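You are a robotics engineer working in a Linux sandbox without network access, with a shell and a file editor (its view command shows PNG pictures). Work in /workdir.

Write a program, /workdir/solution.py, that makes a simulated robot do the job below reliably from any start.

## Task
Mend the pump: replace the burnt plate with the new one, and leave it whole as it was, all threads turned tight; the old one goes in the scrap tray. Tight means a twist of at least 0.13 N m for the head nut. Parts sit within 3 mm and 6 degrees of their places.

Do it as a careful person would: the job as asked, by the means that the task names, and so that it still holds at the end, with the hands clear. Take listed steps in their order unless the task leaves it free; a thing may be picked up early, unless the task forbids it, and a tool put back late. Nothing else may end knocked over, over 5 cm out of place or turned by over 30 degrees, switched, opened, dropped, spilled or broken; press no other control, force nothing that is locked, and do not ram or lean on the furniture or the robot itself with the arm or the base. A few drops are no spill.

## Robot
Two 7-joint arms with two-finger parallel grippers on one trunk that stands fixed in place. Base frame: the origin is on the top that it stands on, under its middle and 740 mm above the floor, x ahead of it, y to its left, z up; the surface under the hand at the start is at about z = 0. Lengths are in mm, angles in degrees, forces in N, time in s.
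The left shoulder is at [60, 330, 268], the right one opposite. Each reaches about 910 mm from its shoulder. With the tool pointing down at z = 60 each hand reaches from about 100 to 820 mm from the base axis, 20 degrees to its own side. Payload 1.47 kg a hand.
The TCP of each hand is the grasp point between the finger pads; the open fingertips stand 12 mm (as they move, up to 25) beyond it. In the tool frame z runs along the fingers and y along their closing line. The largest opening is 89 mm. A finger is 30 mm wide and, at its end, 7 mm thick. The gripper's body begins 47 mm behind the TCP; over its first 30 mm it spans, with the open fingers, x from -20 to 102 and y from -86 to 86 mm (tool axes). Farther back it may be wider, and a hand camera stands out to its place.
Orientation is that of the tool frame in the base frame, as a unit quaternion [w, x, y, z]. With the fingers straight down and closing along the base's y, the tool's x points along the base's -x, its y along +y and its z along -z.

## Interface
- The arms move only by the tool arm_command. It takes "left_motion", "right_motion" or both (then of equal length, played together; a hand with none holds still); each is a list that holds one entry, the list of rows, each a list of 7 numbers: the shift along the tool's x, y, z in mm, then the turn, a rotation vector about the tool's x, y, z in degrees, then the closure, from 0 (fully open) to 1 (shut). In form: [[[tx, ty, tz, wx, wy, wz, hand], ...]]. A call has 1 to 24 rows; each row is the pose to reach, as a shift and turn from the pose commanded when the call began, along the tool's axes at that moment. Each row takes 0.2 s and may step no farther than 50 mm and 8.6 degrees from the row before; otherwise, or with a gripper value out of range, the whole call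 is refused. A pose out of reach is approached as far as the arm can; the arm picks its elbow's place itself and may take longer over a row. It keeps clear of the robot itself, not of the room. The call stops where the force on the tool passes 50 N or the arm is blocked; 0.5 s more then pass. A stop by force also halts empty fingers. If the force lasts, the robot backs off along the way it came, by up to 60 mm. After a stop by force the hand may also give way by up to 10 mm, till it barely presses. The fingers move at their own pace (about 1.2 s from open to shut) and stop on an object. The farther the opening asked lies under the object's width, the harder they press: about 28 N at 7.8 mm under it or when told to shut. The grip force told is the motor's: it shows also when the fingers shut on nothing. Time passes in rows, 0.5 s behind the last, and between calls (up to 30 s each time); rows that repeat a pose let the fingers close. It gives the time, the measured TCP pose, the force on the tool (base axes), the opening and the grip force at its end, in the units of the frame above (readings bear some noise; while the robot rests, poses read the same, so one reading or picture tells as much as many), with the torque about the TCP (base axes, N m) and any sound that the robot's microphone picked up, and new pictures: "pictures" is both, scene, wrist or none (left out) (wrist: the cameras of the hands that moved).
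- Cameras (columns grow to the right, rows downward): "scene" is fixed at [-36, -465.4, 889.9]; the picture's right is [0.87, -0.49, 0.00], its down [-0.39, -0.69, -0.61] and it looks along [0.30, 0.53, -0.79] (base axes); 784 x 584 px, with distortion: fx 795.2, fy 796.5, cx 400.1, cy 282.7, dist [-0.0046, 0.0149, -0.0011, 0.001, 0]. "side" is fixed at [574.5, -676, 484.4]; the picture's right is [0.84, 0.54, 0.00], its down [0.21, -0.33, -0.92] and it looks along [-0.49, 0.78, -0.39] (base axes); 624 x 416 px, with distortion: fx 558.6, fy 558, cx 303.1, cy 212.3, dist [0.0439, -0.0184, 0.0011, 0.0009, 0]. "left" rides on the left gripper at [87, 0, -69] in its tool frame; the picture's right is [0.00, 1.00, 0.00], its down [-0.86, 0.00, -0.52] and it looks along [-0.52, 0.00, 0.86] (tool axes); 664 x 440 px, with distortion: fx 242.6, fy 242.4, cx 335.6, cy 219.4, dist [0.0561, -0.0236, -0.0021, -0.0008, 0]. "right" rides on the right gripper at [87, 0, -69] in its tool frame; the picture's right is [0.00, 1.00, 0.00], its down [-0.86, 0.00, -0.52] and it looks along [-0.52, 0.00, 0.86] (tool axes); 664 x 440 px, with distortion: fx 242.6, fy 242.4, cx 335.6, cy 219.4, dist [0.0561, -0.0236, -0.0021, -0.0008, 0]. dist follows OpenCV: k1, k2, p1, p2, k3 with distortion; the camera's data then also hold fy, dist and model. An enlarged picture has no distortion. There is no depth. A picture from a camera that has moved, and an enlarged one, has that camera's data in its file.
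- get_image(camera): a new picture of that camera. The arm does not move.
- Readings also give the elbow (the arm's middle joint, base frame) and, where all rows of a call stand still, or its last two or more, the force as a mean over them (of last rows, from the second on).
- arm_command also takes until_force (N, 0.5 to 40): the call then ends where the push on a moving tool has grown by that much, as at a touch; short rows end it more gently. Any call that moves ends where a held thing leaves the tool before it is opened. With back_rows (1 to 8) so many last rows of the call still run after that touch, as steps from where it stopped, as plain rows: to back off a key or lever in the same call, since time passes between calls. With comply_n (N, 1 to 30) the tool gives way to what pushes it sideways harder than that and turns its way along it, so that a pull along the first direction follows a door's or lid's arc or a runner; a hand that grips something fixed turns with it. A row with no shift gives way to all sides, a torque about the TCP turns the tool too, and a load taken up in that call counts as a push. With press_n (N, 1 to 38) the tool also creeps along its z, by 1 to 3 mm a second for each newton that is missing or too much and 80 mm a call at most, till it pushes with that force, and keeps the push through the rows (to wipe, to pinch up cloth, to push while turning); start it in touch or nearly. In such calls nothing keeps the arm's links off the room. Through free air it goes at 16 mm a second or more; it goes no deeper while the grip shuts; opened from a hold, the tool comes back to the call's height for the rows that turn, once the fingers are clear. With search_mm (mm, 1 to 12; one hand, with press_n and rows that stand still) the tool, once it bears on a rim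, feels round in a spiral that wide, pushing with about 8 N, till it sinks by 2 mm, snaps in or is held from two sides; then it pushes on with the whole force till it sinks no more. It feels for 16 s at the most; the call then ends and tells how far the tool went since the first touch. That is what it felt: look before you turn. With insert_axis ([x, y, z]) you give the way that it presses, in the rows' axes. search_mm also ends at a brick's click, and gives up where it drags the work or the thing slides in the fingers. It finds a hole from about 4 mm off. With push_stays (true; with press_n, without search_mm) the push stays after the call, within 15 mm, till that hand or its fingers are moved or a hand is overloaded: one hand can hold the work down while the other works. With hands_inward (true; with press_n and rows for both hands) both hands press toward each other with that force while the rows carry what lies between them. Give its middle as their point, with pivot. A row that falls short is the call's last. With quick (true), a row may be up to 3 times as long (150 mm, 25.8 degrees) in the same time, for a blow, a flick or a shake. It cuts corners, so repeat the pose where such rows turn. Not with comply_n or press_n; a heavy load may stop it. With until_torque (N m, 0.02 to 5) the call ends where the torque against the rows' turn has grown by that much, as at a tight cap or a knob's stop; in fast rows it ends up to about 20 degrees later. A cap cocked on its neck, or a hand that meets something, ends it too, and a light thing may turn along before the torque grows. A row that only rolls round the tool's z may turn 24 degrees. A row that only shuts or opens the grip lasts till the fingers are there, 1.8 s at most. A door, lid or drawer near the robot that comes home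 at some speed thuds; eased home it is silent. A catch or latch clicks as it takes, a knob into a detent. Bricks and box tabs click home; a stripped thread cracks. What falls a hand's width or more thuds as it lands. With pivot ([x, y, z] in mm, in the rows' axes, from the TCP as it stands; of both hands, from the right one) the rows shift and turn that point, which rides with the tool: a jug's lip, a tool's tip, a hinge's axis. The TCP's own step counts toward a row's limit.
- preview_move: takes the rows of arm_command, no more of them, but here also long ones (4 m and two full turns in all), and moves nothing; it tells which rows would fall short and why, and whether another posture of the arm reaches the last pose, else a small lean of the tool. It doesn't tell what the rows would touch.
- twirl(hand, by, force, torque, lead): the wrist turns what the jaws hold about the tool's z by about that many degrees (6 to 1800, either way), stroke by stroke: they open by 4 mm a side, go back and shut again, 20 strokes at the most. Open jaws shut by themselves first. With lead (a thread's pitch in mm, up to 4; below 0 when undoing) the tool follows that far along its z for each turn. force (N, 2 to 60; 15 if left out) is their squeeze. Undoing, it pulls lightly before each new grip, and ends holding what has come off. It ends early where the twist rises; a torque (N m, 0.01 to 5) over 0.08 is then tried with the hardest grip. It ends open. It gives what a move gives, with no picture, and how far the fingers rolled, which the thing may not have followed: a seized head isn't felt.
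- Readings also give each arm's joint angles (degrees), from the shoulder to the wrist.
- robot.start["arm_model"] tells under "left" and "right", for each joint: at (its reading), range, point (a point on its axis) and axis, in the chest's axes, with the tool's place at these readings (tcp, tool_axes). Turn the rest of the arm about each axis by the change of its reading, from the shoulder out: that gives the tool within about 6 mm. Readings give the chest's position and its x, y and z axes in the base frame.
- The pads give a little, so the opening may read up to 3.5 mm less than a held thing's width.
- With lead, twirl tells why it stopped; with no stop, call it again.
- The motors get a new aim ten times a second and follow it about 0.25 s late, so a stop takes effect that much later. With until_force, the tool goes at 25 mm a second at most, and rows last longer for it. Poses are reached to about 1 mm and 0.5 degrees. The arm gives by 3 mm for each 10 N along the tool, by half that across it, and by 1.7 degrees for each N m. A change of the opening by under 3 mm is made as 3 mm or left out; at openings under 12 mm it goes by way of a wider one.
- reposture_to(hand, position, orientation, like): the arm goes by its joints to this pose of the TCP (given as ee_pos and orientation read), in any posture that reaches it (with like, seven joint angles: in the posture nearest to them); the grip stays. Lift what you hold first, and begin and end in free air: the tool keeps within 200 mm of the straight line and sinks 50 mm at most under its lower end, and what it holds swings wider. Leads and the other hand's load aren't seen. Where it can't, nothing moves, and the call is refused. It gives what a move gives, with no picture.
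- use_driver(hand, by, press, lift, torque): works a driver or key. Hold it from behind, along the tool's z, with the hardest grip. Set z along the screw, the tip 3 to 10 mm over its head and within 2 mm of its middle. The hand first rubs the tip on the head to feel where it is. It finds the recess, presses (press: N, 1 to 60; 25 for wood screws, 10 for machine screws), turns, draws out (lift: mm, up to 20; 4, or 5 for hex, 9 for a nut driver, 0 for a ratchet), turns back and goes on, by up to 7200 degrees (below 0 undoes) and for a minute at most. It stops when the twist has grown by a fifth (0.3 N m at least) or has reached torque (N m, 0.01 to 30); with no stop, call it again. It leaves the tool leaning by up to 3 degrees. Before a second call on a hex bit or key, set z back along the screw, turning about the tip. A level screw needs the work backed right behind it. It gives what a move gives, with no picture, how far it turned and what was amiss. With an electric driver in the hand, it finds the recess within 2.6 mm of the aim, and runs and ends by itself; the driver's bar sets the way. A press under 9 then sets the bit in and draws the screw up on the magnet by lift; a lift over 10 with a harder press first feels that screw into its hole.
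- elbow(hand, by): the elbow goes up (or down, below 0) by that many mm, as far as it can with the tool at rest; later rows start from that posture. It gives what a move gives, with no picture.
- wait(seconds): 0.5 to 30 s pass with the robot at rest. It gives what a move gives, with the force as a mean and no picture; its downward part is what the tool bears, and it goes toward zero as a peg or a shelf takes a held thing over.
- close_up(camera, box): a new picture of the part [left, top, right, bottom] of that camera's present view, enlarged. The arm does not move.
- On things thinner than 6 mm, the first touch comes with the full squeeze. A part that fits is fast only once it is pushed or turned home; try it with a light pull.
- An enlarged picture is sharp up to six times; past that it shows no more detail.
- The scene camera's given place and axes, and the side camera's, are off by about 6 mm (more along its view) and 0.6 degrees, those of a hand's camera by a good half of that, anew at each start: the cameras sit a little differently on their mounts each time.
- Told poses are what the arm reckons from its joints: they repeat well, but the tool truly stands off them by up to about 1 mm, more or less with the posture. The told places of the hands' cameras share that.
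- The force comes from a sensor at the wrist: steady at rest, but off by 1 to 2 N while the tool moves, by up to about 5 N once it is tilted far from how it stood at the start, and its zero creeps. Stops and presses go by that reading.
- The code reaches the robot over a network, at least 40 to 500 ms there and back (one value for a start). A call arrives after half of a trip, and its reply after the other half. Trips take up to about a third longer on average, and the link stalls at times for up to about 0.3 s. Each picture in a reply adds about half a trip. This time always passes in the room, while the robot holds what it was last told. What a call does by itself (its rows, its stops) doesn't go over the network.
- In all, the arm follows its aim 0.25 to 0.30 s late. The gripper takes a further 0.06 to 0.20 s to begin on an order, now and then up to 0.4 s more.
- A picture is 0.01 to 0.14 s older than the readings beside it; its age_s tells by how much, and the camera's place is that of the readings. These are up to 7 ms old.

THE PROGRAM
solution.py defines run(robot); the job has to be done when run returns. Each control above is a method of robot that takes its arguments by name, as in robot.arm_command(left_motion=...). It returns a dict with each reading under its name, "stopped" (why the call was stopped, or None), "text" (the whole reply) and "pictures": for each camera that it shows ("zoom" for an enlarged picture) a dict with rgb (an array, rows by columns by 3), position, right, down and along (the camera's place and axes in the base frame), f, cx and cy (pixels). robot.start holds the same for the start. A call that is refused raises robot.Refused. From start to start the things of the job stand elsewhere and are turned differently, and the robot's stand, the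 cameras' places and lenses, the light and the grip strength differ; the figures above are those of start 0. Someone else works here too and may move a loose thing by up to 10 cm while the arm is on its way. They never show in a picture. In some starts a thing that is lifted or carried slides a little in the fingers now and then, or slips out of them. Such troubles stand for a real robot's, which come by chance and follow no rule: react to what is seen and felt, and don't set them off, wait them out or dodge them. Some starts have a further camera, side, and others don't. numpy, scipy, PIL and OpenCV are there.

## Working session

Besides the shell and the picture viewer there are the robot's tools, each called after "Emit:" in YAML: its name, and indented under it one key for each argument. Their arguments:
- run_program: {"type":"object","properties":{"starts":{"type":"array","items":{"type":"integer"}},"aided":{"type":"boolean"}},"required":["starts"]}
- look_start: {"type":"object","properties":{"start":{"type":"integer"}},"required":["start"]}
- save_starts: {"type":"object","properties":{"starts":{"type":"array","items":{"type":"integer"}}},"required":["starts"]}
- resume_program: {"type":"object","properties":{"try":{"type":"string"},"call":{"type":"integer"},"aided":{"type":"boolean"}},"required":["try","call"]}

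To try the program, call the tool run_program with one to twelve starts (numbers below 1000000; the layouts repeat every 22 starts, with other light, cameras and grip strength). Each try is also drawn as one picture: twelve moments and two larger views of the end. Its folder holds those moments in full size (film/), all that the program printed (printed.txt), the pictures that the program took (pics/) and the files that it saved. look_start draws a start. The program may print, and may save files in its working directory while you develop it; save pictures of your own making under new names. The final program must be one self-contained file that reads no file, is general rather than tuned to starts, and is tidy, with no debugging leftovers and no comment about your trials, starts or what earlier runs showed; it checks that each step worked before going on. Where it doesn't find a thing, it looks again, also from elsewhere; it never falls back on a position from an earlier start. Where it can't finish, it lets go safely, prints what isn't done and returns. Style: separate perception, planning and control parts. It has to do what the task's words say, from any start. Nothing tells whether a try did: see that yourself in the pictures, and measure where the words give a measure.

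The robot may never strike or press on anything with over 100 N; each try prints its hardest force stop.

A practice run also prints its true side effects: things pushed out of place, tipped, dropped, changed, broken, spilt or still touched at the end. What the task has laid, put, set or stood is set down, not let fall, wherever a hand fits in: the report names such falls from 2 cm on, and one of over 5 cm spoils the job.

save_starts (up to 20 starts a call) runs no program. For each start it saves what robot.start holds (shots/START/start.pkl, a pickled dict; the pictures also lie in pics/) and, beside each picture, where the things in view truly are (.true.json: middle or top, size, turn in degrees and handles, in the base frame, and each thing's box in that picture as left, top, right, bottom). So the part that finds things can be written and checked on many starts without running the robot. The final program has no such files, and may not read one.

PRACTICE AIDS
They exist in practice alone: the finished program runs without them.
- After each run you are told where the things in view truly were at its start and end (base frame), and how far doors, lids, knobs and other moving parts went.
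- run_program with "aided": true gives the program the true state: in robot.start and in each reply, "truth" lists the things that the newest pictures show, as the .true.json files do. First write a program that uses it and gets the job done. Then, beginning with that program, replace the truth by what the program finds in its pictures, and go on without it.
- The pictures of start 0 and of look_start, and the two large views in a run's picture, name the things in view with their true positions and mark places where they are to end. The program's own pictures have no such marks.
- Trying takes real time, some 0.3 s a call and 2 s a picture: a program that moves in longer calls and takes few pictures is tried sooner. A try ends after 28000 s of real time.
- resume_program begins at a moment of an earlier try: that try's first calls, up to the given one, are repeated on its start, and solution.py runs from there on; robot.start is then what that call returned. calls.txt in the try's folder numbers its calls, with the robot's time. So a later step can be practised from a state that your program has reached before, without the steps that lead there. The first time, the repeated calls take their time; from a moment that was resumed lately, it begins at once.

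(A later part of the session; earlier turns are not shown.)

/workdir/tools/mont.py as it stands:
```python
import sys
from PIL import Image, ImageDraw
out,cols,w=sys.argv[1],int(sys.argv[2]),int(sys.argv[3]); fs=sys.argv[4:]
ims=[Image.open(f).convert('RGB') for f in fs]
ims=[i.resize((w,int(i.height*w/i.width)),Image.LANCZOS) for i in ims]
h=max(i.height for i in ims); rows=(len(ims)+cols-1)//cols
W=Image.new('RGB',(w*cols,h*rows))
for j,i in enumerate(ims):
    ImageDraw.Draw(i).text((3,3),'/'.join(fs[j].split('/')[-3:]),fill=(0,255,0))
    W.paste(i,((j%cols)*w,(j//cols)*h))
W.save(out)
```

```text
truly, at the end (base frame, mm): new plate middle [104.0, -653.0, 5.0], turned -36.0 degrees; finned cylinder head middle [200.0, -470.0, 106.0], turned -90.0 degrees; red air shroud middle [200.0, -470.0, 133.0], turned -90.0 degrees; head nut middle [167.0, -423.0, 133.0], turned -90.0 degrees; head nut middle [233.0, -423.0, 133.0], turned -90.0 degrees; head nut middle [167.0, -517.0, 133.0], turned -90.0 degrees; head nut middle [233.0, -517.0, 133.0], turned -90.0 degrees; burnt plate middle [200.0, -470.0, 85.0], turned -90.0 degrees; scrap top [170.0, -162.0, 4.0], turned -80.0 degrees; pump leaflet middle [533.0, -414.0, 133.0], turned -89.0 degrees; air header leaflet middle [534.0, 410.0, 133.0], turned -90.0 degrees
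84 -69  28 157  27  89  68] el [ 57 -72 416] 
  fine t 23.1 p [ 213.2 -460.7  235.9] hd -140.4 psi -100 F [0.0, 0.0, 0.1] T [-0.01, 0.0, 0.01] w 88.7 gf 0.0 J [-83 -70  29 157  26  90  68] el [ 55 -71 414] 
  fine t 24.0 p [ 212.  -461.2  234.6] hd -140.8 psi -100 F [0.1, 0.1, 0.2] T [-0.02, 0.02, 0.01] w 88.7 gf 0.1 J [-84 -69  28 157  27  90  68] el [ 55 -71 414] 
cal0 (440, 664, 3) 242.6 335.6 219.4 [ 144.  -515.8  303.2]
calz0 (441, 664, 3) 548.2 332.9 335.1 [ 144.1 -515.8  303.3]
go t 27.5 p [ 189.7 -459.5  234.9] hd -44.8 psi 0 F [0.2, -0.1, -0.1] T [0.01, 0.02, 0.01] w 88.7 gf 0.0 J [-55 -65   6 160   6  84  -8] el [ -75 -128  440] 
  fine t 28.3 p [ 189.5 -459.6  235. ] hd -45.5 psi -1 F [0.1, -0.1, 0.0] T [0.01, 0.01, 0.0] w 88.7 gf 0.0 J [-55 -65   7 161   6  84  -7] el [ -76 -126  437] 
  fine t 29.1 p [ 189.7 -459.7  234.9] hd -44.9 psi 0 F [0.1, 0.0, 0.0] T [0.0, 0.01, 0.01] w 88.7 gf 0.1 J [-55 -65   7 160   6  84  -8] el [ -75 -128  441] 
cal1 (440, 664, 3) 242.6 335.6 219.4 [ 251.5 -521.5  303.4]
calz1 (441, 664, 3) 537.7 328.5 337.1 [ 251.5 -521.5  303.5]
go t 32.6 p [ 191.3 -482.1  235. ] hd 50.9 psi 100 F [0.2, 0.1, 0.2] T [-0.01, 0.02, 0.01] w 88.7 gf 0.0 J [-26 -62 -16 158 -14  83 -84] el [-157 -238  450] 
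  fine t 33.5 p [ 191.3 -482.1  234.9] hd 50.8 psi 100 F [0.0, 0.0, 0.2] T [0.0, 0.0, 0.01] w 88.7 gf 0.1 J [-26 -62 -16 158 -14  83 -83] el [-157 -238  450] 
  fine t 34.3 p [ 191.3 -482.   234.9] hd 50.8 psi 100 F [0.1, -0.1, 0.2] T [0.01, 0.01, 0.0] w 88.7 gf 0.1 J [-27 -63 -16 159 -14  83 -83] el [-159 -237  447] 
cal2 (440, 664, 3) 242.6 335.6 219.4 [ 246.3 -413.9  303.7]
calz2 (441, 664, 3) 532.5 349.0 333.8 [ 246.2 -413.9  303.8]
go t 37.8 p [ 200.2 -470.5  200.4] hd -45.3 psi -0 F [0.1, 0.1, 0.2] T [-0.02, 0.0, 0.01] w 31.5 gf 0.1 J [-53 -60   7 165   6  76  -6] el [ -73 -144  459] 
go t 38.8 p [ 166.4 -423.1  174.5] hd -40.5 psi 1 F [0.2, -0.1, 0.0] T [0.01, 0.02, 0.0] w 31.5 gf 0.0 J [-48 -82   6 175   6  87  -7] el [-124 -115  362] 
r 141.76741515595182
1 every row is in reach
-1 every row is in reach
go t 40.2 p [ 199.5 -470.   250.2] hd -45.2 psi -0 F [0.1, 0.1, -0.3] T [-0.01, 0.02, 0.0] w 31.5 gf 0.1 J [-53 -60   6 156   5  84  -6] el [ -71 -145  460] 
plate r 325.9831283977746
go t 41.4 p [ 201.6 -562.1  250.2] hd -58.6 psi 0 F [0.1, -0.1, 0.0] T [0.0, 0.01, 0.0] w 66.3 gf 0.0 J [-61 -42   2 148   1  73  -1] el [ -15 -193  522] 
psi 46.24274994995662 every row is in reach
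psi -133.75725005004335 every row is in reach

start 11: the program ran to its end; ended at 54 s after 37 calls; force stops 0; side effects: none; picture: runs/007_start11/film.png
truly, at the start (base frame, mm): new plate middle [258.0, -471.0, 5.0], turned 38.0 degrees; finned cylinder head middle [250.0, -270.0, 106.0], turned -90.0 degrees; red air shroud middle [250.0, -270.0, 133.0], turned -90.0 degrees; head nut middle [217.0, -223.0, 133.0], turned -90.0 degrees; head nut middle [283.0, -223.0, 133.0], turned -90.0 degrees; head nut middle [217.0, -317.0, 133.0], turned -90.0 degrees; head nut middle [283.0, -317.0, 133.0], turned -90.0 degrees; burnt plate middle [250.0, -270.0, 85.0], turned -90.0 degrees; scrap top [207.0, 92.0, 4.0], turned -125.0 degrees; pump leaflet middle [507.0, -66.0, 133.0], turned -107.0 degrees; scrap tray middle [207.0, 92.0, 11.0], turned -125.0 degrees; red-handled valve middle [315.0, 239.0, 38.0], turned -90.0 degrees; push-in gauge middle [267.0, 239.0, 32.0], turned -90.0 degrees
truly, at the end (base frame, mm): new plate middle [258.0, -471.0, 5.0], turned 38.0 degrees; finned cylinder head middle [250.0, -270.0, 106.0], turned -90.0 degrees; red air shroud middle [250.0, -270.0, 133.0], turned -90.0 degrees; head nut middle [217.0, -223.0, 133.0], turned -90.0 degrees; head nut middle [283.0, -223.0, 133.0], turned -90.0 degrees; head nut middle [217.0, -317.0, 133.0], turned -90.0 degrees; head nut middle [283.0, -317.0, 133.0], turned -90.0 degrees; burnt plate middle [250.0, -270.0, 85.0], turned -90.0 degrees; scrap top [207.0, 92.0, 4.0], turned -125.0 degrees; red-handled valve middle [315.0, 401.0, 38.0], turned -90.0 degrees; green-banded check valve middle [267.0, 401.0, 35.0], turned -90.0 degrees; push-in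 coupler middle [322.0, 347.0, 40.0], turned -90.0 degrees; yellow dust plug middle [212.0, 401.0, 20.0], turned -90.0 degrees; pump leaflet middle [507.0, -66.0, 133.0], turned -107.0 degrees; push-in coupler middle [322.0, 293.0, 40.0], turned -90.0 degrees; yellow dust plug middle [212.0, 347.0, 20.0], turned -90.0 degrees
 90  67] el [-170 -205  410] 
  fine t 27.9 p [ 248.  -254.3  234.8] hd -77.9 psi -100 F [0.0, -0.1, 0.0] T [0.02, -0.01, 0.0] w 88.7 gf 0.0 J [-23 -70  30 156  27  90  67] el [-168 -205  413] 
  fine t 29.0 p [ 248.1 -255.2  235. ] hd -78.6 psi -100 F [-0.1, -0.2, -0.2] T [0.02, -0.02, 0.01] w 88.7 gf 0.1 J [-23 -70  29 157  28  90  67] el [-169 -205  412] 
cal0 (440, 664, 3) 242.6 335.6 219.4 [ 265.2 -341.3  304.5]
calz0 (441, 664, 3) 595.3 301.8 338.2 [ 265.2 -341.3  304.6]
go t 33.7 p [ 236.1 -274.3  234.9] hd 17.8 psi 0 F [-0.1, -0.2, 0.0] T [0.03, -0.01, 0.0] w 88.7 gf 0.0 J [  6 -65   8 160   8  84 -10] el [-183 -346  440] 
  fine t 34.9 p [ 235.5 -275.5  234.8] hd 17.1 psi -0 F [-0.1, 0.1, 0.0] T [-0.01, -0.01, 0.0] w 88.7 gf 0.0 J [  5 -65   9 160   8  84  -9] el [-184 -344  438] 
  fine t 36.0 p [ 235.3 -274.4  234.9] hd 17.7 psi 0 F [-0.1, -0.3, -0.1] T [0.04, -0.03, 0.0] w 88.7 gf 0.1 J [  6 -65   8 160   8  84  -9] el [-183 -346  439] 
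cal1 (440, 664, 3) 242.6 335.6 219.4 [ 319.  -248.4  304.5]
calz1 (441, 664, 3) 655.7 314.7 344.1 [ 319.  -248.3  304.6]
go t 40.8 p [ 257.9 -283.   235.2] hd 113.6 psi 100 F [-0.1, -0.3, -0.1] T [0.03, -0.01, 0.0] w 88.7 gf 0.2 J [ 34 -60 -15 158 -13  82 -85] el [-124 -468  457] 
  fine t 41.9 p [ 256.3 -283.   235.2] hd 112.8 psi 99 F [0.0, 0.0, 0.1] T [0.0, 0.0, 0.01] w 88.7 gf 0.1 J [ 33 -62 -14 159 -13  82 -85] el [-128 -469  453] 
  fine t 43.0 p [ 257.5 -282.8  235.2] hd 113.4 psi 100 F [0.0, 0.2, -0.2] T [-0.03, 0.0, 0.01] w 88.7 gf 0.1 J [ 34 -61 -14 158 -13  82 -85] el [-127 -469  454] 
cal2 (440, 664, 3) 242.6 335.6 219.4 [ 222.6 -202.2  304.5]
calz2 (441, 664, 3) 553.8 316.3 336.4 [ 222.6 -202.2  304.5]
go t 47.8 p [ 249.5 -270.   199.9] hd 17.5 psi -0 F [0.0, 0.0, 0.3] T [-0.01, -0.01, 0.01] w 30.7 gf 0.0 J [  8 -60   8 165   7  76  -8] el [-167 -353  459] 
go t 49.3 p [ 216.5 -317.1  174. ] hd 5.0 psi 0 F [0.0, -0.2, 0.0] T [0.03, 0.0, 0.0] w 30.7 gf 0.1 J [  0 -76   4 174   4  82  -4] el [-211 -328  392] 
r 157.53729717117784
1 every row is in reach
-1 every row is in reach
go t 51.6 p [ 251.2 -270.1  250.1] hd 17.6 psi 0 F [-0.1, 0.0, 0.1] T [0.0, -0.02, 0.01] w 30.7 gf 0.1 J [  6 -60   8 156   7  84  -8] el [-166 -347  461] 
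plate r 243.0740627874558
go t 53.4 p [ 304.1 -372.1  250.2] hd -9.6 psi 0 F [-0.1, -0.3, -0.1] T [0.03, -0.01, 0.01] w 66.7 gf 0.1 J [-10 -47   0 151   0  76   0] el [-117 -301  506] 
psi 73.45547443444187 every row is in reach
psi -106.54452556555816 every row is in reach

start 2: the program ran to its end; ended at 62 s after 36 calls; force stops 0; side effects: none; picture: runs/007_start2/film.png
truly, at the start (base frame, mm): new plate middle [138.0, -533.0, 5.0], turned -85.0 degrees; finned cylinder head middle [250.0, -420.0, 106.0], turned -90.0 degrees; red air shroud middle [250.0, -420.0, 133.0], turned -90.0 degrees; head nut middle [217.0, -373.0, 133.0], turned -90.0 degrees; head nut middle [283.0, -373.0, 133.0], turned -90.0 degrees; head nut middle [217.0, -467.0, 133.0], turned -90.0 degrees; head nut middle [283.0, -467.0, 133.0], turned -90.0 degrees; burnt plate middle [250.0, -420.0, 85.0], turned -90.0 degrees; scrap top [191.0, -170.0, 4.0], turned -57.0 degrees; red-handled valve middle [316.0, 89.0, 38.0], turned -90.0 degrees; push-in gauge middle [267.0, 89.0, 32.0], turned -90.0 degrees; bronze silencer middle [212.0, 89.0, 36.0], turned -90.0 degrees; push-in coupler middle [322.0, 143.0, 40.0], turned -90.0 degrees; white flow valve middle [261.0, 143.0, 35.0], turned -90.0 degrees; pump leaflet middle [508.0, -235.0, 133.0], turned -93.0 degrees; black end cap middle [212.0, 143.0, 23.0], turned -90.0 degrees
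truly, at the end (base frame, mm): new plate middle [138.0, -533.0, 5.0], turned -85.0 degrees; finned cylinder head middle [250.0, -420.0, 106.0], turned -90.0 degrees; red air shroud middle [250.0, -420.0, 133.0], turned -90.0 degrees; head nut middle [217.0, -373.0, 133.0], turned -90.0 degrees; head nut middle [283.0, -373.0, 133.0], turned -90.0 degrees; head nut middle [217.0, -467.0, 133.0], turned -90.0 degrees; head nut middle [283.0, -467.0, 133.0], turned -90.0 degrees; burnt plate middle [250.0, -420.0, 85.0], turned -90.0 degrees; scrap top [191.0, -170.0, 4.0], turned -57.0 degrees; pump leaflet middle [508.0, -235.0, 133.0], turned -93.0 degrees; scrap tray middle [191.0, -170.0, 11.0], turned -57.0 degrees; air header leaflet middle [584.0, 460.0, 133.0], turned -90.0 degrees; red-handled valve middle [316.0, 251.0, 38.0], turned -90.0 degrees; green-banded check valve middle [267.0, 251.0, 35.0], turned -90.0 degrees
  90  65] el [ -3 -79 416] 
  fine t 31.5 p [ 258.6 -407.5  235.3] hd -121.6 psi -100 F [-0.1, 0.1, -0.1] T [-0.01, -0.01, 0.0] w 88.8 gf 0.0 J [-70 -69  33 156  30  90  65] el [ -4 -78 413] 
  fine t 32.8 p [ 258.9 -407.6  235.6] hd -121.0 psi -100 F [0.1, -0.2, 0.1] T [0.02, 0.01, 0.0] w 88.8 gf 0.1 J [-70 -68  32 155  30  90  64] el [ -3 -80 416] 
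cal0 (440, 664, 3) 242.6 335.6 219.4 [ 213.4 -482.6  305.3]
calz0 (441, 664, 3) 537.7 351.4 335.0 [ 213.4 -482.6  305.3]
go t 38.1 p [ 235.8 -413.7  234. ] hd -25.5 psi -0 F [0.0, -0.2, 0.1] T [0.03, -0.01, 0.0] w 88.8 gf 0.1 J [-41 -63  11 160  10  83 -12] el [-111 -165  447] 
  fine t 39.4 p [ 236.8 -413.2  235.3] hd -25.1 psi 0 F [0.0, -0.2, 0.2] T [0.03, -0.01, 0.0] w 88.8 gf 0.1 J [-41 -63  12 159  10  83 -12] el [-111 -166  449] 
  fine t 40.8 p [ 236.1 -414.   235.1] hd -25.7 psi -0 F [-0.1, -0.2, 0.0] T [0.02, -0.01, 0.0] w 88.8 gf 0.0 J [-42 -62  11 159  10  83 -12] el [-109 -166  451] 
cal1 (440, 664, 3) 242.6 335.6 219.4 [ 314.8 -452.5  304.4]
calz1 (441, 664, 3) 602.1 345.2 342.2 [ 314.8 -452.5  304.3]
go t 46.0 p [ 247.2 -434.2  234.9] hd 70.8 psi 100 F [-0.1, -0.1, -0.1] T [0.0, -0.01, 0.0] w 88.8 gf 0.0 J [-14 -57 -11 157 -10  79 -89] el [-153 -287  471] 
  fine t 47.2 p [ 245.1 -434.1  234.6] hd 70.6 psi 100 F [0.1, -0.1, 0.0] T [0.02, 0.01, 0.0] w 88.8 gf 0.1 J [-14 -57 -11 158 -10  80 -89] el [-155 -285  469] 
  fine t 48.7 p [ 245.8 -435.1  235.8] hd 70.6 psi 100 F [-0.1, -0.1, 0.0] T [0.01, -0.01, 0.0] w 88.8 gf 0.0 J [-15 -57 -11 157  -9  79 -90] el [-152 -282  471] 
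cal2 (440, 664, 3) 242.6 335.6 219.4 [ 275.7 -352.1  305.2]
calz2 (441, 664, 3) 562.5 361.5 337.1 [ 275.7 -352.1  305.2]
go t 54.0 p [ 250.4 -419.7  199.5] hd -25.2 psi 0 F [0.1, -0.2, 0.0] T [0.03, 0.02, 0.01] w 30.8 gf 0.2 J [-39 -58  12 163  10  74 -10] el [-103 -182  468] 
go t 55.7 p [ 217.2 -373.4  174.4] hd -15.2 psi 0 F [-0.2, -0.3, 0.0] T [0.06, -0.01, 0.0] w 30.8 gf 0.0 J [-31 -75  14 173  13  82 -14] el [-166 -181  392] 
r 162.7820628939196
1 every row is in reach
-1 every row is in reach
go t 58.6 p [ 250.1 -420.4  250.6] hd -25.4 psi 0 F [-0.1, -0.2, -0.2] T [0.02, -0.01, 0.01] w 30.8 gf 0.1 J [-40 -58  10 155   9  82 -10] el [-102 -181  469] 
plate r 217.46953809671828
go t 60.2 p [ 243.5 -477.   249.9] hd -38.9 psi -0 F [-0.1, -0.3, 0.6] T [0.04, -0.01, 0.0] w 66.8 gf 0.0 J [-49 -50   8 152   6  78  -6] el [ -61 -181  495] 
psi -16.0185952851011 every row is in reach
psi 163.98140471489887 every row is in reach

start 5: the program ran to its end; ended at 48 s after 37 calls; force stops 0; side effects: none; picture: runs/007_start5/film.png
truly, at the start (base frame, mm): new plate middle [218.0, -72.0, 5.0], turned -103.0 degrees; finned cylinder head middle [250.0, -220.0, 106.0], turned -90.0 degrees; red air shroud middle [250.0, -220.0, 133.0], turned -90.0 degrees; head nut middle [217.0, -173.0, 133.0], turned -90.0 degrees; head nut middle [283.0, -173.0, 133.0], turned -90.0 degrees; head nut middle [217.0, -267.0, 133.0], turned -90.0 degrees; head nut middle [283.0, -267.0, 133.0], turned -90.0 degrees; burnt plate middle [250.0, -220.0, 85.0], turned -90.0 degrees; scrap top [157.0, 134.0, 4.0], turned -66.0 degrees; pump leaflet middle [586.0, -259.0, 133.0], turned -77.0 degrees
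truly, at the end (base frame, mm): new plate middle [218.0, -72.0, 5.0], turned -103.0 degrees; finned cylinder head middle [250.0, -220.0, 106.0], turned -90.0 degrees; red air shroud middle [250.0, -220.0, 133.0], turned -90.0 degrees; head nut middle [217.0, -173.0, 133.0], turned -90.0 degrees; head nut middle [283.0, -173.0, 133.0], turned -90.0 degrees; head nut middle [217.0, -267.0, 133.0], turned -90.0 degrees; head nut middle [283.0, -267.0, 133.0], turned -90.0 degrees; burnt plate middle [250.0, -220.0, 85.0], turned -90.0 degrees; scrap top [157.0, 134.0, 4.0], turned -66.0 degrees; pump leaflet middle [586.0, -259.0, 133.0], turned -77.0 degrees; red-handled valve middle [315.0, 451.0, 38.0], turned -90.0 degrees; green-banded check valve middle [267.0, 451.0, 35.0], turned -90.0 degrees; push-in coupler middle [322.0, 397.0, 40.0], turned -90.0 degrees; push-in coupler middle [322.0, 343.0, 40.0], turned -90.0 degrees; yellow dust plug middle [212.0, 451.0, 20.0], turned -90.0 degrees; white flow valve middle [261.0, 343.0, 35.0], turned -90.0 degrees
77 -245  427] 
  fine t 26.0 p [ 244.7 -205.7  234.7] hd -66.3 psi -100 F [-0.2, 0.2, -0.2] T [-0.03, -0.03, 0.0] w 88.7 gf 0.0 J [-14 -66  33 154  30  88  66] el [-175 -245  430] 
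  fine t 27.0 p [ 244.6 -205.6  234.9] hd -65.7 psi -100 F [0.2, 0.1, -0.1] T [-0.02, 0.03, 0.0] w 88.7 gf 0.1 J [-13 -66  33 155  30  88  66] el [-176 -246  428] 
cal0 (440, 664, 3) 242.6 335.6 219.4 [ 280.2 -285.5  305.1]
calz0 (441, 664, 3) 550.8 309.7 334.6 [ 280.2 -285.5  305.1]
go t 30.9 p [ 237.  -227.7  235.6] hd 29.9 psi -0 F [-0.1, 0.1, -0.2] T [-0.02, -0.01, 0.0] w 88.7 gf 0.1 J [ 14 -60  11 158  10  81 -12] el [-164 -376  459] 
  fine t 31.9 p [ 236.9 -227.6  235.1] hd 29.7 psi -0 F [-0.2, 0.1, -0.2] T [-0.02, -0.02, 0.01] w 88.7 gf 0.0 J [ 14 -60  12 158  10  81 -11] el [-162 -375  461] 
  fine t 32.8 p [ 236.8 -227.5  235. ] hd 30.3 psi 0 F [-0.1, 0.2, -0.2] T [-0.02, -0.01, 0.01] w 88.7 gf 0.1 J [ 14 -60  12 158  10  81 -12] el [-163 -376  460] 
cal1 (440, 664, 3) 242.6 335.6 219.4 [ 312.5 -183.2  304.7]
calz1 (441, 664, 3) 583.0 330.8 338.0 [ 312.5 -183.3  304.7]
go t 36.8 p [ 260.6 -231.6  234.7] hd 126.4 psi 100 F [-0.3, 0.1, -0.4] T [-0.02, -0.05, 0.0] w 88.7 gf 0.1 J [ 41 -54 -11 156  -9  78 -90] el [ -90 -474  481] 
  fine t 37.8 p [ 258.9 -231.6  235.1] hd 126.2 psi 100 F [-0.7, -0.2, -0.2] T [0.02, -0.08, 0.01] w 88.7 gf 0.0 J [ 41 -55 -11 157  -9  78 -90] el [ -92 -475  479] 
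  fine t 38.7 p [ 259.7 -231.   234.9] hd 126.3 psi 100 F [0.1, 0.3, -0.2] T [-0.05, 0.02, 0.0] w 88.7 gf 0.0 J [ 41 -54 -11 156  -9  78 -90] el [ -91 -474  480] 
cal2 (440, 664, 3) 242.6 335.6 219.4 [ 208.5 -160.1  304.9]
calz2 (441, 664, 3) 537.6 323.3 332.8 [ 208.5 -160.1  304.9]
go t 42.7 p [ 250.5 -220.6  199.9] hd 30.0 psi 0 F [0.0, 0.2, 0.1] T [-0.03, -0.02, 0.0] w 30.8 gf 0.1 J [ 16 -55  12 162  11  72 -10] el [-146 -376  478] 
go t 43.9 p [ 217.5 -266.2  174.5] hd 22.3 psi 0 F [-0.1, 0.2, 0.0] T [-0.03, -0.01, 0.0] w 30.8 gf 0.1 J [ 12 -71   8 172   8  79  -9] el [-196 -379  411] 
r 169.1685549976709
1 every row is in reach
-1 every row is in reach
go t 45.6 p [ 250.1 -220.8  250.1] hd 29.9 psi 0 F [-0.1, 0.1, -0.6] T [-0.02, -0.01, -0.01] w 30.8 gf 0.0 J [ 15 -55  11 154   9  81 -10] el [-146 -375  478] 
plate r 302.5359482772254
go t 47.6 p [ 284.2 -147.1  250.2] hd 39.4 psi 0 F [-0.3, 0.3, -0.1] T [-0.05, -0.05, 0.0] w 66.8 gf 0.0 J [ 18 -39  17 146  11  73 -11] el [ -84 -362  527] 
psi -161.51656810879132 every row is in reach
psi 18.48343189120868 every row is in reach

start 7: the program ran to its end; ended at 56 s after 36 calls; force stops 0; side effects: none; picture: runs/007_start7/film.png
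truly, at the start (base frame, mm): new plate middle [321.0, -645.0, 5.0], turned 104.0 degrees; finned cylinder head middle [200.0, -470.0, 106.0], turned -90.0 degrees; red air shroud middle [200.0, -470.0, 133.0], turned -90.0 degrees; head nut middle [167.0, -423.0, 133.0], turned -90.0 degrees; head nut middle [233.0, -423.0, 133.0], turned -90.0 degrees; head nut middle [167.0, -517.0, 133.0], turned -90.0 degrees; head nut middle [233.0, -517.0, 133.0], turned -90.0 degrees; burnt plate middle [200.0, -470.0, 85.0], turned -90.0 degrees; scrap top [182.0, -203.0, 4.0], turned -89.0 degrees; red-handled valve middle [265.0, 39.0, 38.0], turned -90.0 degrees; push-in gauge middle [217.0, 39.0, 32.0], turned -90.0 degrees; push-in coupler middle [272.0, 93.0, 40.0], turned -90.0 degrees; white flow valve middle [211.0, 93.0, 35.0], turned -90.0 degrees; bronze silencer middle [162.0, 39.0, 36.0], turned -90.0 degrees; push-in coupler middle [272.0, 147.0, 40.0], turned -90.0 degrees; pump leaflet middle [521.0, -257.0, 133.0], turned -106.0 degrees
truly, at the end (base frame, mm): new plate middle [321.0, -645.0, 5.0], turned 104.0 degrees; finned cylinder head middle [200.0, -470.0, 106.0], turned -90.0 degrees; red air shroud middle [200.0, -470.0, 133.0], turned -90.0 degrees; head nut middle [167.0, -423.0, 133.0], turned -90.0 degrees; head nut middle [233.0, -423.0, 133.0], turned -90.0 degrees; head nut middle [167.0, -517.0, 133.0], turned -90.0 degrees; head nut middle [233.0, -517.0, 133.0], turned -90.0 degrees; burnt plate middle [200.0, -470.0, 85.0], turned -90.0 degrees; scrap top [182.0, -203.0, 4.0], turned -89.0 degrees; air header leaflet middle [534.0, 410.0, 133.0], turned -90.0 degrees; pump leaflet middle [521.0, -257.0, 133.0], turned -106.0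 degrees; scrap tray middle [182.0, -203.0, 11.0], turned -89.0 degrees
[ 54 -72 417] 
  fine t 29.7 p [ 212.2 -461.4  235.3] hd -140.5 psi -100 F [0.2, -0.1, -0.2] T [0.02, 0.05, -0.01] w 88.8 gf 0.1 J [-83 -70  28 157  26  89  68] el [ 53 -70 414] 
  fine t 30.8 p [ 212.4 -461.6  235.4] hd -141.1 psi -100 F [0.4, -0.1, -0.5] T [0.03, 0.07, -0.01] w 88.8 gf 0.0 J [-83 -69  28 157  26  90  68] el [ 55 -72 416] 
cal0 (440, 664, 3) 242.6 335.6 219.4 [ 143.9 -516.4  305.6]
calz0 (441, 664, 3) 556.3 333.0 333.6 [ 143.9 -516.4  305.5]
go t 35.6 p [ 189.4 -459.1  234.9] hd -45.0 psi -0 F [0.4, -0.3, -0.1] T [0.05, 0.06, -0.01] w 88.8 gf 0.0 J [-54 -65   6 160   6  84  -8] el [ -76 -129  440] 
  fine t 36.8 p [ 189.9 -459.2  234.8] hd -45.2 psi -0 F [0.3, -0.3, -0.2] T [0.05, 0.04, -0.01] w 88.8 gf 0.0 J [-54 -65   7 161   6  84  -7] el [ -77 -128  439] 
  fine t 37.9 p [ 188.7 -459.8  234.8] hd -44.7 psi 1 F [0.3, 0.0, -0.3] T [-0.01, 0.07, -0.01] w 88.8 gf 0.0 J [-54 -65   6 160   6  84  -8] el [ -77 -129  441] 
cal1 (440, 664, 3) 242.6 335.6 219.4 [ 250.8 -522.4  304.1]
calz1 (441, 664, 3) 542.9 326.5 336.1 [ 250.8 -522.4  304. ]
go t 42.6 p [ 191.8 -482.8  234.8] hd 50.6 psi 100 F [0.2, 0.2, -0.1] T [-0.01, 0.04, -0.01] w 88.8 gf 0.1 J [-26 -62 -16 158 -15  83 -83] el [-157 -239  450] 
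  fine t 43.8 p [ 191.3 -481.6  235.9] hd 50.7 psi 100 F [0.5, 0.1, 0.1] T [-0.01, 0.08, -0.01] w 88.8 gf 0.0 J [-26 -62 -16 158 -14  83 -83] el [-158 -239  449] 
  fine t 44.9 p [ 191.7 -482.8  234. ] hd 50.7 psi 100 F [0.2, 0.0, -0.2] T [-0.01, 0.04, 0.0] w 88.8 gf 0.1 J [-26 -62 -17 158 -14  83 -83] el [-157 -240  451] 
cal2 (440, 664, 3) 242.6 335.6 219.4 [ 247.5 -415.7  304.7]
calz2 (441, 664, 3) 537.6 350.3 332.8 [ 247.5 -415.7  304.7]
go t 49.6 p [ 199.5 -469.6  200.1] hd -44.6 psi 0 F [-0.1, 0.2, 0.1] T [-0.03, 0.0, -0.01] w 30.8 gf 0.0 J [-52 -61   6 165   6  76  -6] el [ -76 -144  457] 
go t 51.0 p [ 167.7 -423.3  174.3] hd -41.3 psi -0 F [0.1, 0.0, -0.2] T [0.0, 0.02, -0.01] w 30.8 gf 0.1 J [-49 -82   7 175   7  87  -7] el [-121 -114  362] 
r 141.76741515595182
1 every row is in reach
-1 every row is in reach
go t 53.3 p [ 199.7 -470.   250.9] hd -44.6 psi 1 F [0.3, -0.1, -0.3] T [0.01, 0.04, -0.01] w 30.8 gf 0.1 J [-53 -60   5 156   4  84  -6] el [ -75 -147  460] 
plate r 409.0794543850864
go t 55.2 p [ 310.4 -557.9  249.5] hd -42.5 psi -0 F [-0.3, -0.2, -0.3] T [0.04, -0.04, -0.01] w 66.7 gf 0.1 J [-54 -27  10 139   5  68  -4] el [  15 -254  552] 
psi 154.3558250428552 every row is in reach
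psi -25.64417495714474 every row is in reach

start 14: the program ran to its end; ended at 43 s after 37 calls; force stops 0; side effects: none; picture: runs/007_start14/film.png
truly, at the start (base frame, mm): new plate middle [269.0, -348.0, 5.0], turned 173.0 degrees; finned cylinder head middle [200.0, -170.0, 106.0], turned -90.0 degrees; red air shroud middle [200.0, -170.0, 133.0], turned -90.0 degrees; head nut middle [167.0, -123.0, 133.0], turned -90.0 degrees; head nut middle [233.0, -123.0, 133.0], turned -90.0 degrees; head nut middle [167.0, -217.0, 133.0], turned -90.0 degrees; head nut middle [233.0, -217.0, 133.0], turned -90.0 degrees; burnt plate middle [200.0, -170.0, 85.0], turned -90.0 degrees; scrap top [201.0, 109.0, 4.0], turned -92.0 degrees; pump leaflet middle [491.0, -39.0, 133.0], turned -91.0 degrees; scrap tray middle [201.0, 109.0, 11.0], turned -92.0 degrees
truly, at the end (base frame, mm): new plate middle [269.0, -348.0, 5.0], turned 173.0 degrees; finned cylinder head middle [200.0, -170.0, 106.0], turned -90.0 degrees; red air shroud middle [200.0, -170.0, 133.0], turned -90.0 degrees; head nut middle [167.0, -123.0, 133.0], turned -90.0 degrees; head nut middle [233.0, -123.0, 133.0], turned -90.0 degrees; head nut middle [167.0, -217.0, 133.0], turned -90.0 degrees; head nut middle [233.0, -217.0, 133.0], turned -90.0 degrees; burnt plate middle [200.0, -170.0, 85.0], turned -90.0 degrees; scrap top [201.0, 109.0, 4.0], turned -92.0 degrees; pump leaflet middle [491.0, -39.0, 133.0], turned -91.0 degrees; push-in coupler middle [272.0, 447.0, 40.0], turned -90.0 degrees; red-handled valve middle [266.0, 501.0, 38.0], turned -90.0 degrees; push-in coupler middle [272.0, 393.0, 40.0], turned -90.0 degrees; green-banded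 check valve middle [217.0, 501.0, 35.0], turned -90.0 degrees; white flow valve middle [211.0, 393.0, 35.0], turned -90.0 degrees; red-handled valve middle [266.0, 339.0, 38.0], turned -90.0 degrees
l [-199 -316  414] 
  fine t 22.8 p [ 190.6 -157.9  235.8] hd -47.2 psi -100 F [-0.4, 0.0, 0.4] T [0.0, -0.06, 0.0] w 88.8 gf 0.0 J [  3 -68  33 155  31  90  64] el [-198 -316  417] 
  fine t 23.6 p [ 189.7 -158.6  234.5] hd -47.2 psi -100 F [-0.7, 0.0, 0.6] T [0.0, -0.1, 0.0] w 88.8 gf 0.0 J [  4 -70  33 155  31  90  64] el [-200 -318  412] 
cal0 (440, 664, 3) 242.6 335.6 219.4 [ 248.7 -223.3  304.5]
calz0 (441, 664, 3) 537.6 322.2 332.8 [ 248.7 -223.4  304.5]
go t 27.3 p [ 191.3 -181.5  235.1] hd 49.1 psi 1 F [-0.2, 0.4, -0.1] T [-0.05, -0.03, 0.01] w 88.8 gf 0.0 J [ 32 -61  12 159  11  82 -13] el [-143 -444  453] 
  fine t 28.1 p [ 189.4 -181.5  235.1] hd 48.5 psi -0 F [-0.3, 0.1, -0.1] T [-0.01, -0.03, 0.0] w 88.8 gf 0.1 J [ 32 -62  12 159  11  83 -12] el [-145 -444  451] 
  fine t 29.0 p [ 190.3 -180.9  235.2] hd 48.9 psi 0 F [-0.4, -0.4, 0.1] T [0.07, -0.03, -0.01] w 88.8 gf 0.0 J [ 32 -62  12 159  11  82 -13] el [-145 -445  450] 
cal1 (440, 664, 3) 242.6 335.6 219.4 [ 248.1 -114.9  304.7]
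calz1 (441, 664, 3) 537.6 344.8 332.8 [ 248.2 -114.9  304.8]
go t 32.6 p [ 213.8 -177.9  235. ] hd 145.0 psi 100 F [-0.1, 0.3, 0.1] T [-0.03, -0.01, 0.0] w 88.8 gf 0.1 J [ 58 -56 -10 157  -9  79 -91] el [ -44 -518  474] 
  fine t 33.5 p [ 211.9 -177.8  234.9] hd 144.9 psi 100 F [-0.4, 0.1, -0.2] T [-0.02, -0.06, 0.0] w 88.8 gf 0.1 J [ 58 -56 -10 157  -9  79 -90] el [ -45 -518  473] 
  fine t 34.3 p [ 212.8 -176.9  234.6] hd 144.8 psi 100 F [-0.5, -0.1, -0.1] T [0.02, -0.07, 0.0] w 88.8 gf 0.0 J [ 58 -56 -10 157  -9  79 -90] el [ -44 -517  475] 
cal2 (440, 664, 3) 242.6 335.6 219.4 [ 141.2 -125.8  304.2]
calz2 (441, 664, 3) 565.0 340.9 336.6 [ 141.2 -125.8  304.2]
go t 38.0 p [ 200.  -170.2  200.2] hd 48.4 psi -0 F [-0.4, -0.5, 0.3] T [0.07, -0.05, 0.01] w 31.2 gf 0.0 J [ 33 -58  13 163  12  74 -11] el [-131 -441  468] 
go t 39.0 p [ 167.3 -216.6  174.9] hd 46.7 psi 0 F [-0.5, -0.1, 0.0] T [0.02, -0.06, 0.0] w 31.2 gf 0.1 J [ 34 -76  10 173  10  83 -11] el [-170 -476  387] 
r 155.62133529821674
1 every row is in reach
-1 every row is in reach
go t 40.5 p [ 200.1 -170.1  250.2] hd 48.8 psi -0 F [-0.5, 0.0, 0.1] T [0.01, -0.06, 0.01] w 31.2 gf 0.1 J [ 32 -57  11 155  10  82 -11] el [-129 -438  471] 
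plate r 209.77368757782756
go t 43.0 p [ 283.9 -258.1  250.1] hd 17.7 psi -0 F [-0.1, 0.0, 0.3] T [0.0, -0.01, 0.0] w 66.5 gf 0.0 J [ 14 -51   3 153   2  77  -2] el [-127 -376  495] 
psi 177.92241818713603 every row is in reach
psi -2.077581812864082 every row is in reach

start 3: the program ran to its end; ended at 48 s after 37 calls; force stops 0; side effects: none; picture: runs/007_start3/film.png
truly, at the start (base frame, mm): new plate middle [264.0, -390.0, 5.0], turned -151.0 degrees; finned cylinder head middle [250.0, -220.0, 106.0], turned -90.0 degrees; red air shroud middle [250.0, -220.0, 133.0], turned -90.0 degrees; head nut middle [217.0, -173.0, 133.0], turned -90.0 degrees; head nut middle [283.0, -173.0, 133.0], turned -90.0 degrees; head nut middle [217.0, -267.0, 133.0], turned -90.0 degrees; head nut middle [283.0, -267.0, 133.0], turned -90.0 degrees; burnt plate middle [250.0, -220.0, 85.0], turned -90.0 degrees; scrap top [138.0, 45.0, 4.0], turned -85.0 degrees; pump leaflet middle [525.0, -23.0, 133.0], turned -71.0 degrees; scrap tray middle [138.0, 45.0, 11.0], turned -85.0 degrees
truly, at the end (base frame, mm): new plate middle [264.0, -390.0, 5.0], turned -151.0 degrees; finned cylinder head middle [250.0, -220.0, 106.0], turned -90.0 degrees; red air shroud middle [250.0, -220.0, 133.0], turned -90.0 degrees; head nut middle [217.0, -173.0, 133.0], turned -90.0 degrees; head nut middle [283.0, -173.0, 133.0], turned -90.0 degrees; head nut middle [217.0, -267.0, 133.0], turned -90.0 degrees; head nut middle [283.0, -267.0, 133.0], turned -90.0 degrees; burnt plate middle [250.0, -220.0, 85.0], turned -90.0 degrees; scrap top [138.0, 45.0, 4.0], turned -85.0 degrees; red-handled valve middle [315.0, 451.0, 38.0], turned -90.0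 degrees; green-banded check valve middle [267.0, 451.0, 35.0], turned -90.0 degrees; push-in coupler middle [322.0, 397.0, 40.0], turned -90.0 degrees; push-in coupler middle [322.0, 343.0, 40.0], turned -90.0 degrees; pump leaflet middle [525.0, -23.0, 133.0], turned -71.0 degrees; yellow dust plug middle [212.0, 451.0, 20.0], turned -90.0 degrees; white flow valve middle [261.0, 343.0, 35.0], turned -90.0 degrees
34 155  31  89  65] el [-177 -237  422] 
  fine t 25.1 p [ 245.6 -205.5  234.7] hd -66.3 psi -100 F [0.2, -0.1, -0.4] T [0.01, 0.02, 0.0] w 88.8 gf 0.1 J [-15 -67  34 154  31  88  65] el [-175 -236  425] 
  fine t 26.1 p [ 244.7 -206.   235.7] hd -65.7 psi -100 F [0.3, 0.1, -0.4] T [0.0, 0.04, 0.0] w 88.8 gf 0.1 J [-15 -67  34 154  30  89  65] el [-176 -236  424] 
cal0 (440, 664, 3) 242.6 335.6 219.4 [ 280.5 -285.5  306. ]
calz0 (441, 664, 3) 553.5 310.7 334.1 [ 280.6 -285.5  306. ]
go t 30.2 p [ 236.7 -227.6  235.1] hd 29.9 psi -0 F [0.5, 0.2, 0.0] T [-0.03, 0.07, 0.0] w 88.8 gf 0.1 J [ 13 -60  12 159  11  81 -13] el [-166 -370  457] 
  fine t 31.2 p [ 236.9 -227.7  234.2] hd 29.8 psi -0 F [0.2, 0.2, -0.1] T [-0.02, 0.02, 0.0] w 88.8 gf 0.0 J [ 13 -60  13 158  11  81 -12] el [-166 -369  458] 
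  fine t 32.2 p [ 236.8 -227.6  235.3] hd 30.3 psi 0 F [0.2, 0.0, 0.1] T [0.0, 0.03, 0.0] w 88.8 gf 0.0 J [ 13 -60  12 158  11  81 -13] el [-164 -369  460] 
cal1 (440, 664, 3) 242.6 335.6 219.4 [ 313.1 -183.7  304.5]
calz1 (441, 664, 3) 580.0 326.1 338.6 [ 313.1 -183.7  304.6]
go t 36.3 p [ 259.7 -231.3  235.1] hd 126.3 psi 100 F [0.3, 0.1, -0.3] T [-0.01, 0.04, -0.01] w 88.8 gf 0.1 J [ 40 -55 -10 157  -8  77 -91] el [ -96 -471  479] 
  fine t 37.3 p [ 259.7 -231.2  234.9] hd 126.1 psi 100 F [-0.1, 0.1, -0.1] T [-0.01, -0.02, 0.0] w 88.8 gf 0.0 J [ 40 -54 -10 156  -8  78 -91] el [ -94 -469  482] 
  fine t 38.2 p [ 259.8 -231.2  235. ] hd 126.6 psi 100 F [0.1, -0.2, -0.1] T [0.03, 0.01, 0.0] w 88.8 gf 0.1 J [ 40 -54 -10 156  -8  78 -91] el [ -93 -470  481] 
cal2 (440, 664, 3) 242.6 335.6 219.4 [ 208.2 -160.2  304.7]
calz2 (441, 664, 3) 535.0 323.3 333.3 [ 208.2 -160.2  304.7]
go t 42.4 p [ 249.9 -220.3  199.5] hd 29.9 psi -0 F [0.2, -0.4, 0.0] T [0.06, 0.03, 0.0] w 31.2 gf 0.0 J [ 14 -56  14 162  12  72 -11] el [-149 -371  476] 
go t 43.5 p [ 216.7 -266.4  175.5] hd 21.9 psi -0 F [0.2, 0.1, -0.3] T [-0.02, 0.03, 0.0] w 31.2 gf 0.1 J [ 11 -71   9 172   9  79  -9] el [-197 -373  412] 
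r 169.1685549976709
1 every row is in reach
-1 every row is in reach
go t 45.4 p [ 251.  -220.3  249.8] hd 29.8 psi -0 F [0.1, -0.1, -0.2] T [0.01, 0.04, 0.0] w 31.2 gf 0.1 J [ 14 -55  12 154  10  81 -11] el [-148 -370  477] 
plate r 212.6405417600322
go t 47.0 p [ 306.9 -305.6  250.3] hd 6.1 psi 0 F [0.0, 0.1, 0.0] T [-0.01, 0.0, 0.0] w 66.5 gf 0.1 J [  0 -47   5 151   3  76  -4] el [-120 -325  505] 
psi -134.6104596659652 every row is in reach
psi 45.38954033403479 every row is in reach
```

```bash
cd /workdir; ls runs; grep -v "^ov_\|^cal" runs/*_start21/printed.txt | cut -c1-400
```

```text
003_start0
004_start0
005_start0
006_start0
007_start0
007_start1
007_start10
007_start11
007_start14
007_start18
007_start2
007_start21
007_start3
007_start5
007_start6
007_start7
go t 4.7 p [370.  130.  390.3] hd -32.6 psi 0 F [0.1, -0.2, 0.1] T [0.03, 0.02, 0.01] w 88.8 gf 0.0 J [ 23 -20   7 110   3  90  -2] el [ 11 344 561] 
go t 8.6 p [300.5 480.7 400.3] hd 31.8 psi -0 F [-0.1, -0.5, -0.9] T [0.08, -0.01, 0.0] w 88.8 gf 0.0 J [ -3 -38 -18 120 -11  97  13] el [-82 338 530] 
go t 14.9 p [ 378.2 -464.3  390.5] hd -22.8 psi 0 F [0.1, 1.1, 0.3] T [-0.16, 0.02, 0.01] w 88.8 gf 0.2 J [-30 -24   5 114   2  91  -2] el [  -1 -290  557] 
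go t 16.6 p [ 370.3 -419.5  379.8] hd 0.0 psi 16 F [0.2, 0.3, 0.7] T [-0.05, 0.02, -0.01] w 88.8 gf 0.1 J [-23 -29   5 119   2  90 -19] el [ -27 -288  549] 
go t 19.8 p [ 370.5 -219.9  381.3] hd 0.0 psi -20 F [0.0, 0.2, 0.5] T [-0.03, 0.0, 0.0] w 88.8 gf 0.1 J [-16 -32  25 118  13  92   6] el [ -42 -277  542] 
go t 22.8 p [370.2   0.5 381.4] hd -0.2 psi -47 F [0.2, 0.6, 0.4] T [-0.07, 0.02, 0.0] w 88.8 gf 0.1 J [-17  -8  58  96   7  88  41] el [  60 -284  562] 
go t 28.8 p [ 193.8 -207.6  233.2] hd -57.2 psi -100 F [0.4, 0.7, 1.0] T [-0.1, 0.07, 0.01] w 88.8 gf 0.1 J [ -5 -78  29 159  29  96  62] el [-213 -279  376] 
  fine t 30.1 p [ 193.5 -206.4  235.5] hd -57.1 psi -100 F [0.0, 0.2, -0.1] T [-0.02, 0.01, 0.0] w 88.8 gf 0.0 J [ -6 -77  29 158  28  96  62] el [-212 -278  378] 
  fine t 31.4 p [ 192.8 -207.3  235.5] hd -57.1 psi -100 F [-0.1, 0.2, -0.1] T [-0.03, -0.01, 0.0] w 88.8 gf 0.1 J [ -5 -77  29 158  28  96  62] el [-212 -279  377] 
go t 36.7 p [ 187.9 -229.2  234.8] hd 38.2 psi -0 F [0.1, 0.5, 0.3] T [-0.06, 0.01, 0.0] w 88.8 gf 0.0 J [ 25 -71   8 162   8  89 -11] el [-179 -432  413] 
  fine t 38.0 p [ 187.8 -229.1  234.7] hd 38.1 psi -0 F [0.2, 0.5, 0.2] T [-0.06, 0.02, 0.0] w 88.8 gf 0.1 J [ 25 -71   9 162   8  89 -10] el [-180 -432  412] 
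  fine t 39.3 p [ 188.3 -229.5  234.8] hd 38.2 psi 0 F [0.6, 0.4, 0.3] T [-0.06, 0.08, 0.0] w 88.8 gf 0.0 J [ 25 -71   8 162   8  89 -11] el [-180 -432  412] 
go t 44.7 p [ 211.6 -230.4  235.3] hd 133.7 psi 100 F [-0.1, 0.7, 0.3] T [-0.1, -0.01, 0.0] w 88.8 gf 0.1 J [ 54 -68 -14 160 -13  86 -84] el [ -77 -542  427] 
  fine t 46.1 p [ 210.8 -229.3  235.2] hd 133.6 psi 100 F [0.0, 0.3, 1.0] T [-0.04, 0.0, 0.0] w 88.8 gf 0.1 J [ 54 -67 -14 160 -13  86 -84] el [ -75 -540  430] 
  fine t 47.4 p [ 211.9 -230.5  235.2] hd 133.3 psi 100 F [0.0, 0.1, 0.4] T [-0.01, 0.0, 0.0] w 88.8 gf 0.0 J [ 54 -67 -14 160 -13  86 -84] el [ -76 -540  430] 
go t 52.6 p [ 199.8 -219.7  199.7] hd 38.1 psi -0 F [-0.4, 0.2, 0.5] T [-0.01, -0.05, 0.01] w 30.8 gf 0.1 J [ 27 -68  10 167   9  80  -9] el [-170 -436  425] 
go t 54.1 p [ 166.4 -267.   174.4] hd 30.5 psi -0 F [0.0, 0.7, 0.3] T [-0.1, 0.0, 0.0] w 30.8 gf 0.1 J [ 22 -88   6 176   6  93  -8] el [-212 -433  330] 
r 124.16923934694937
1 right hand would fall short: row 5, 6, 7, 8 (row 5: the arm would meet the robot's body; short by 0.0 mm and 20.0 degrees; another posture of the arm reaches the last pose)
-1 right hand would fall short: row 2, 5, 6, 7, 8 (row 2: the arm would meet the robot's body; short by 0.0 mm and 7.0 degrees; another posture of the arm reaches the last pose)
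go t 57.0 p [ 200.8 -219.4  250.6] hd 38.2 psi 0 F [0.2, 0.3, 0.2] T [-0.04, 0.03, -0.01] w 30.8 gf 0.1 J [ 24 -66   9 158   8  88 -10] el [-167 -423  437] 
plate r 142.27438279606065
go t 58.8 p [ 188.6 -205.2  249.9] hd 44.0 psi -0 F [0.0, 0.1, 0.7] T [-0.01, -0.01, 0.0] w 66.9 gf 0.0 J [ 28 -66  10 158  10  88 -13] el [-164 -437  433] 
psi -34.32552048310606 right hand would fall short: row 5, 6 (row 5: joint 2, 4 at its end (1 is at the shoulder); short by 36.0 mm and 0.0 degrees; another posture of the arm reaches the last pose)
psi 145.67447951689394 right hand would fall short: row 1, 2, 3, 4, 5, 6 (row 1: the arm would meet the robot's body; short by 10.0 mm and 16.0 degrees; no clear posture reaches the last pose from here; it does with the tool turned by [-10.0, -11.0, 0.0] degrees about the base axes)
```

```bash
cd /workdir; python3 tools/mont.py view/b.png 4 470 runs/007_start{21,1,5,14}/ov_{l0,r0,r1,r2}.png; python3 tools/mont.py view/a.png 4 470 runs/007_start{21,1,5,14,3,6,7,11}/calz1.png
```

```text
(no output)
```

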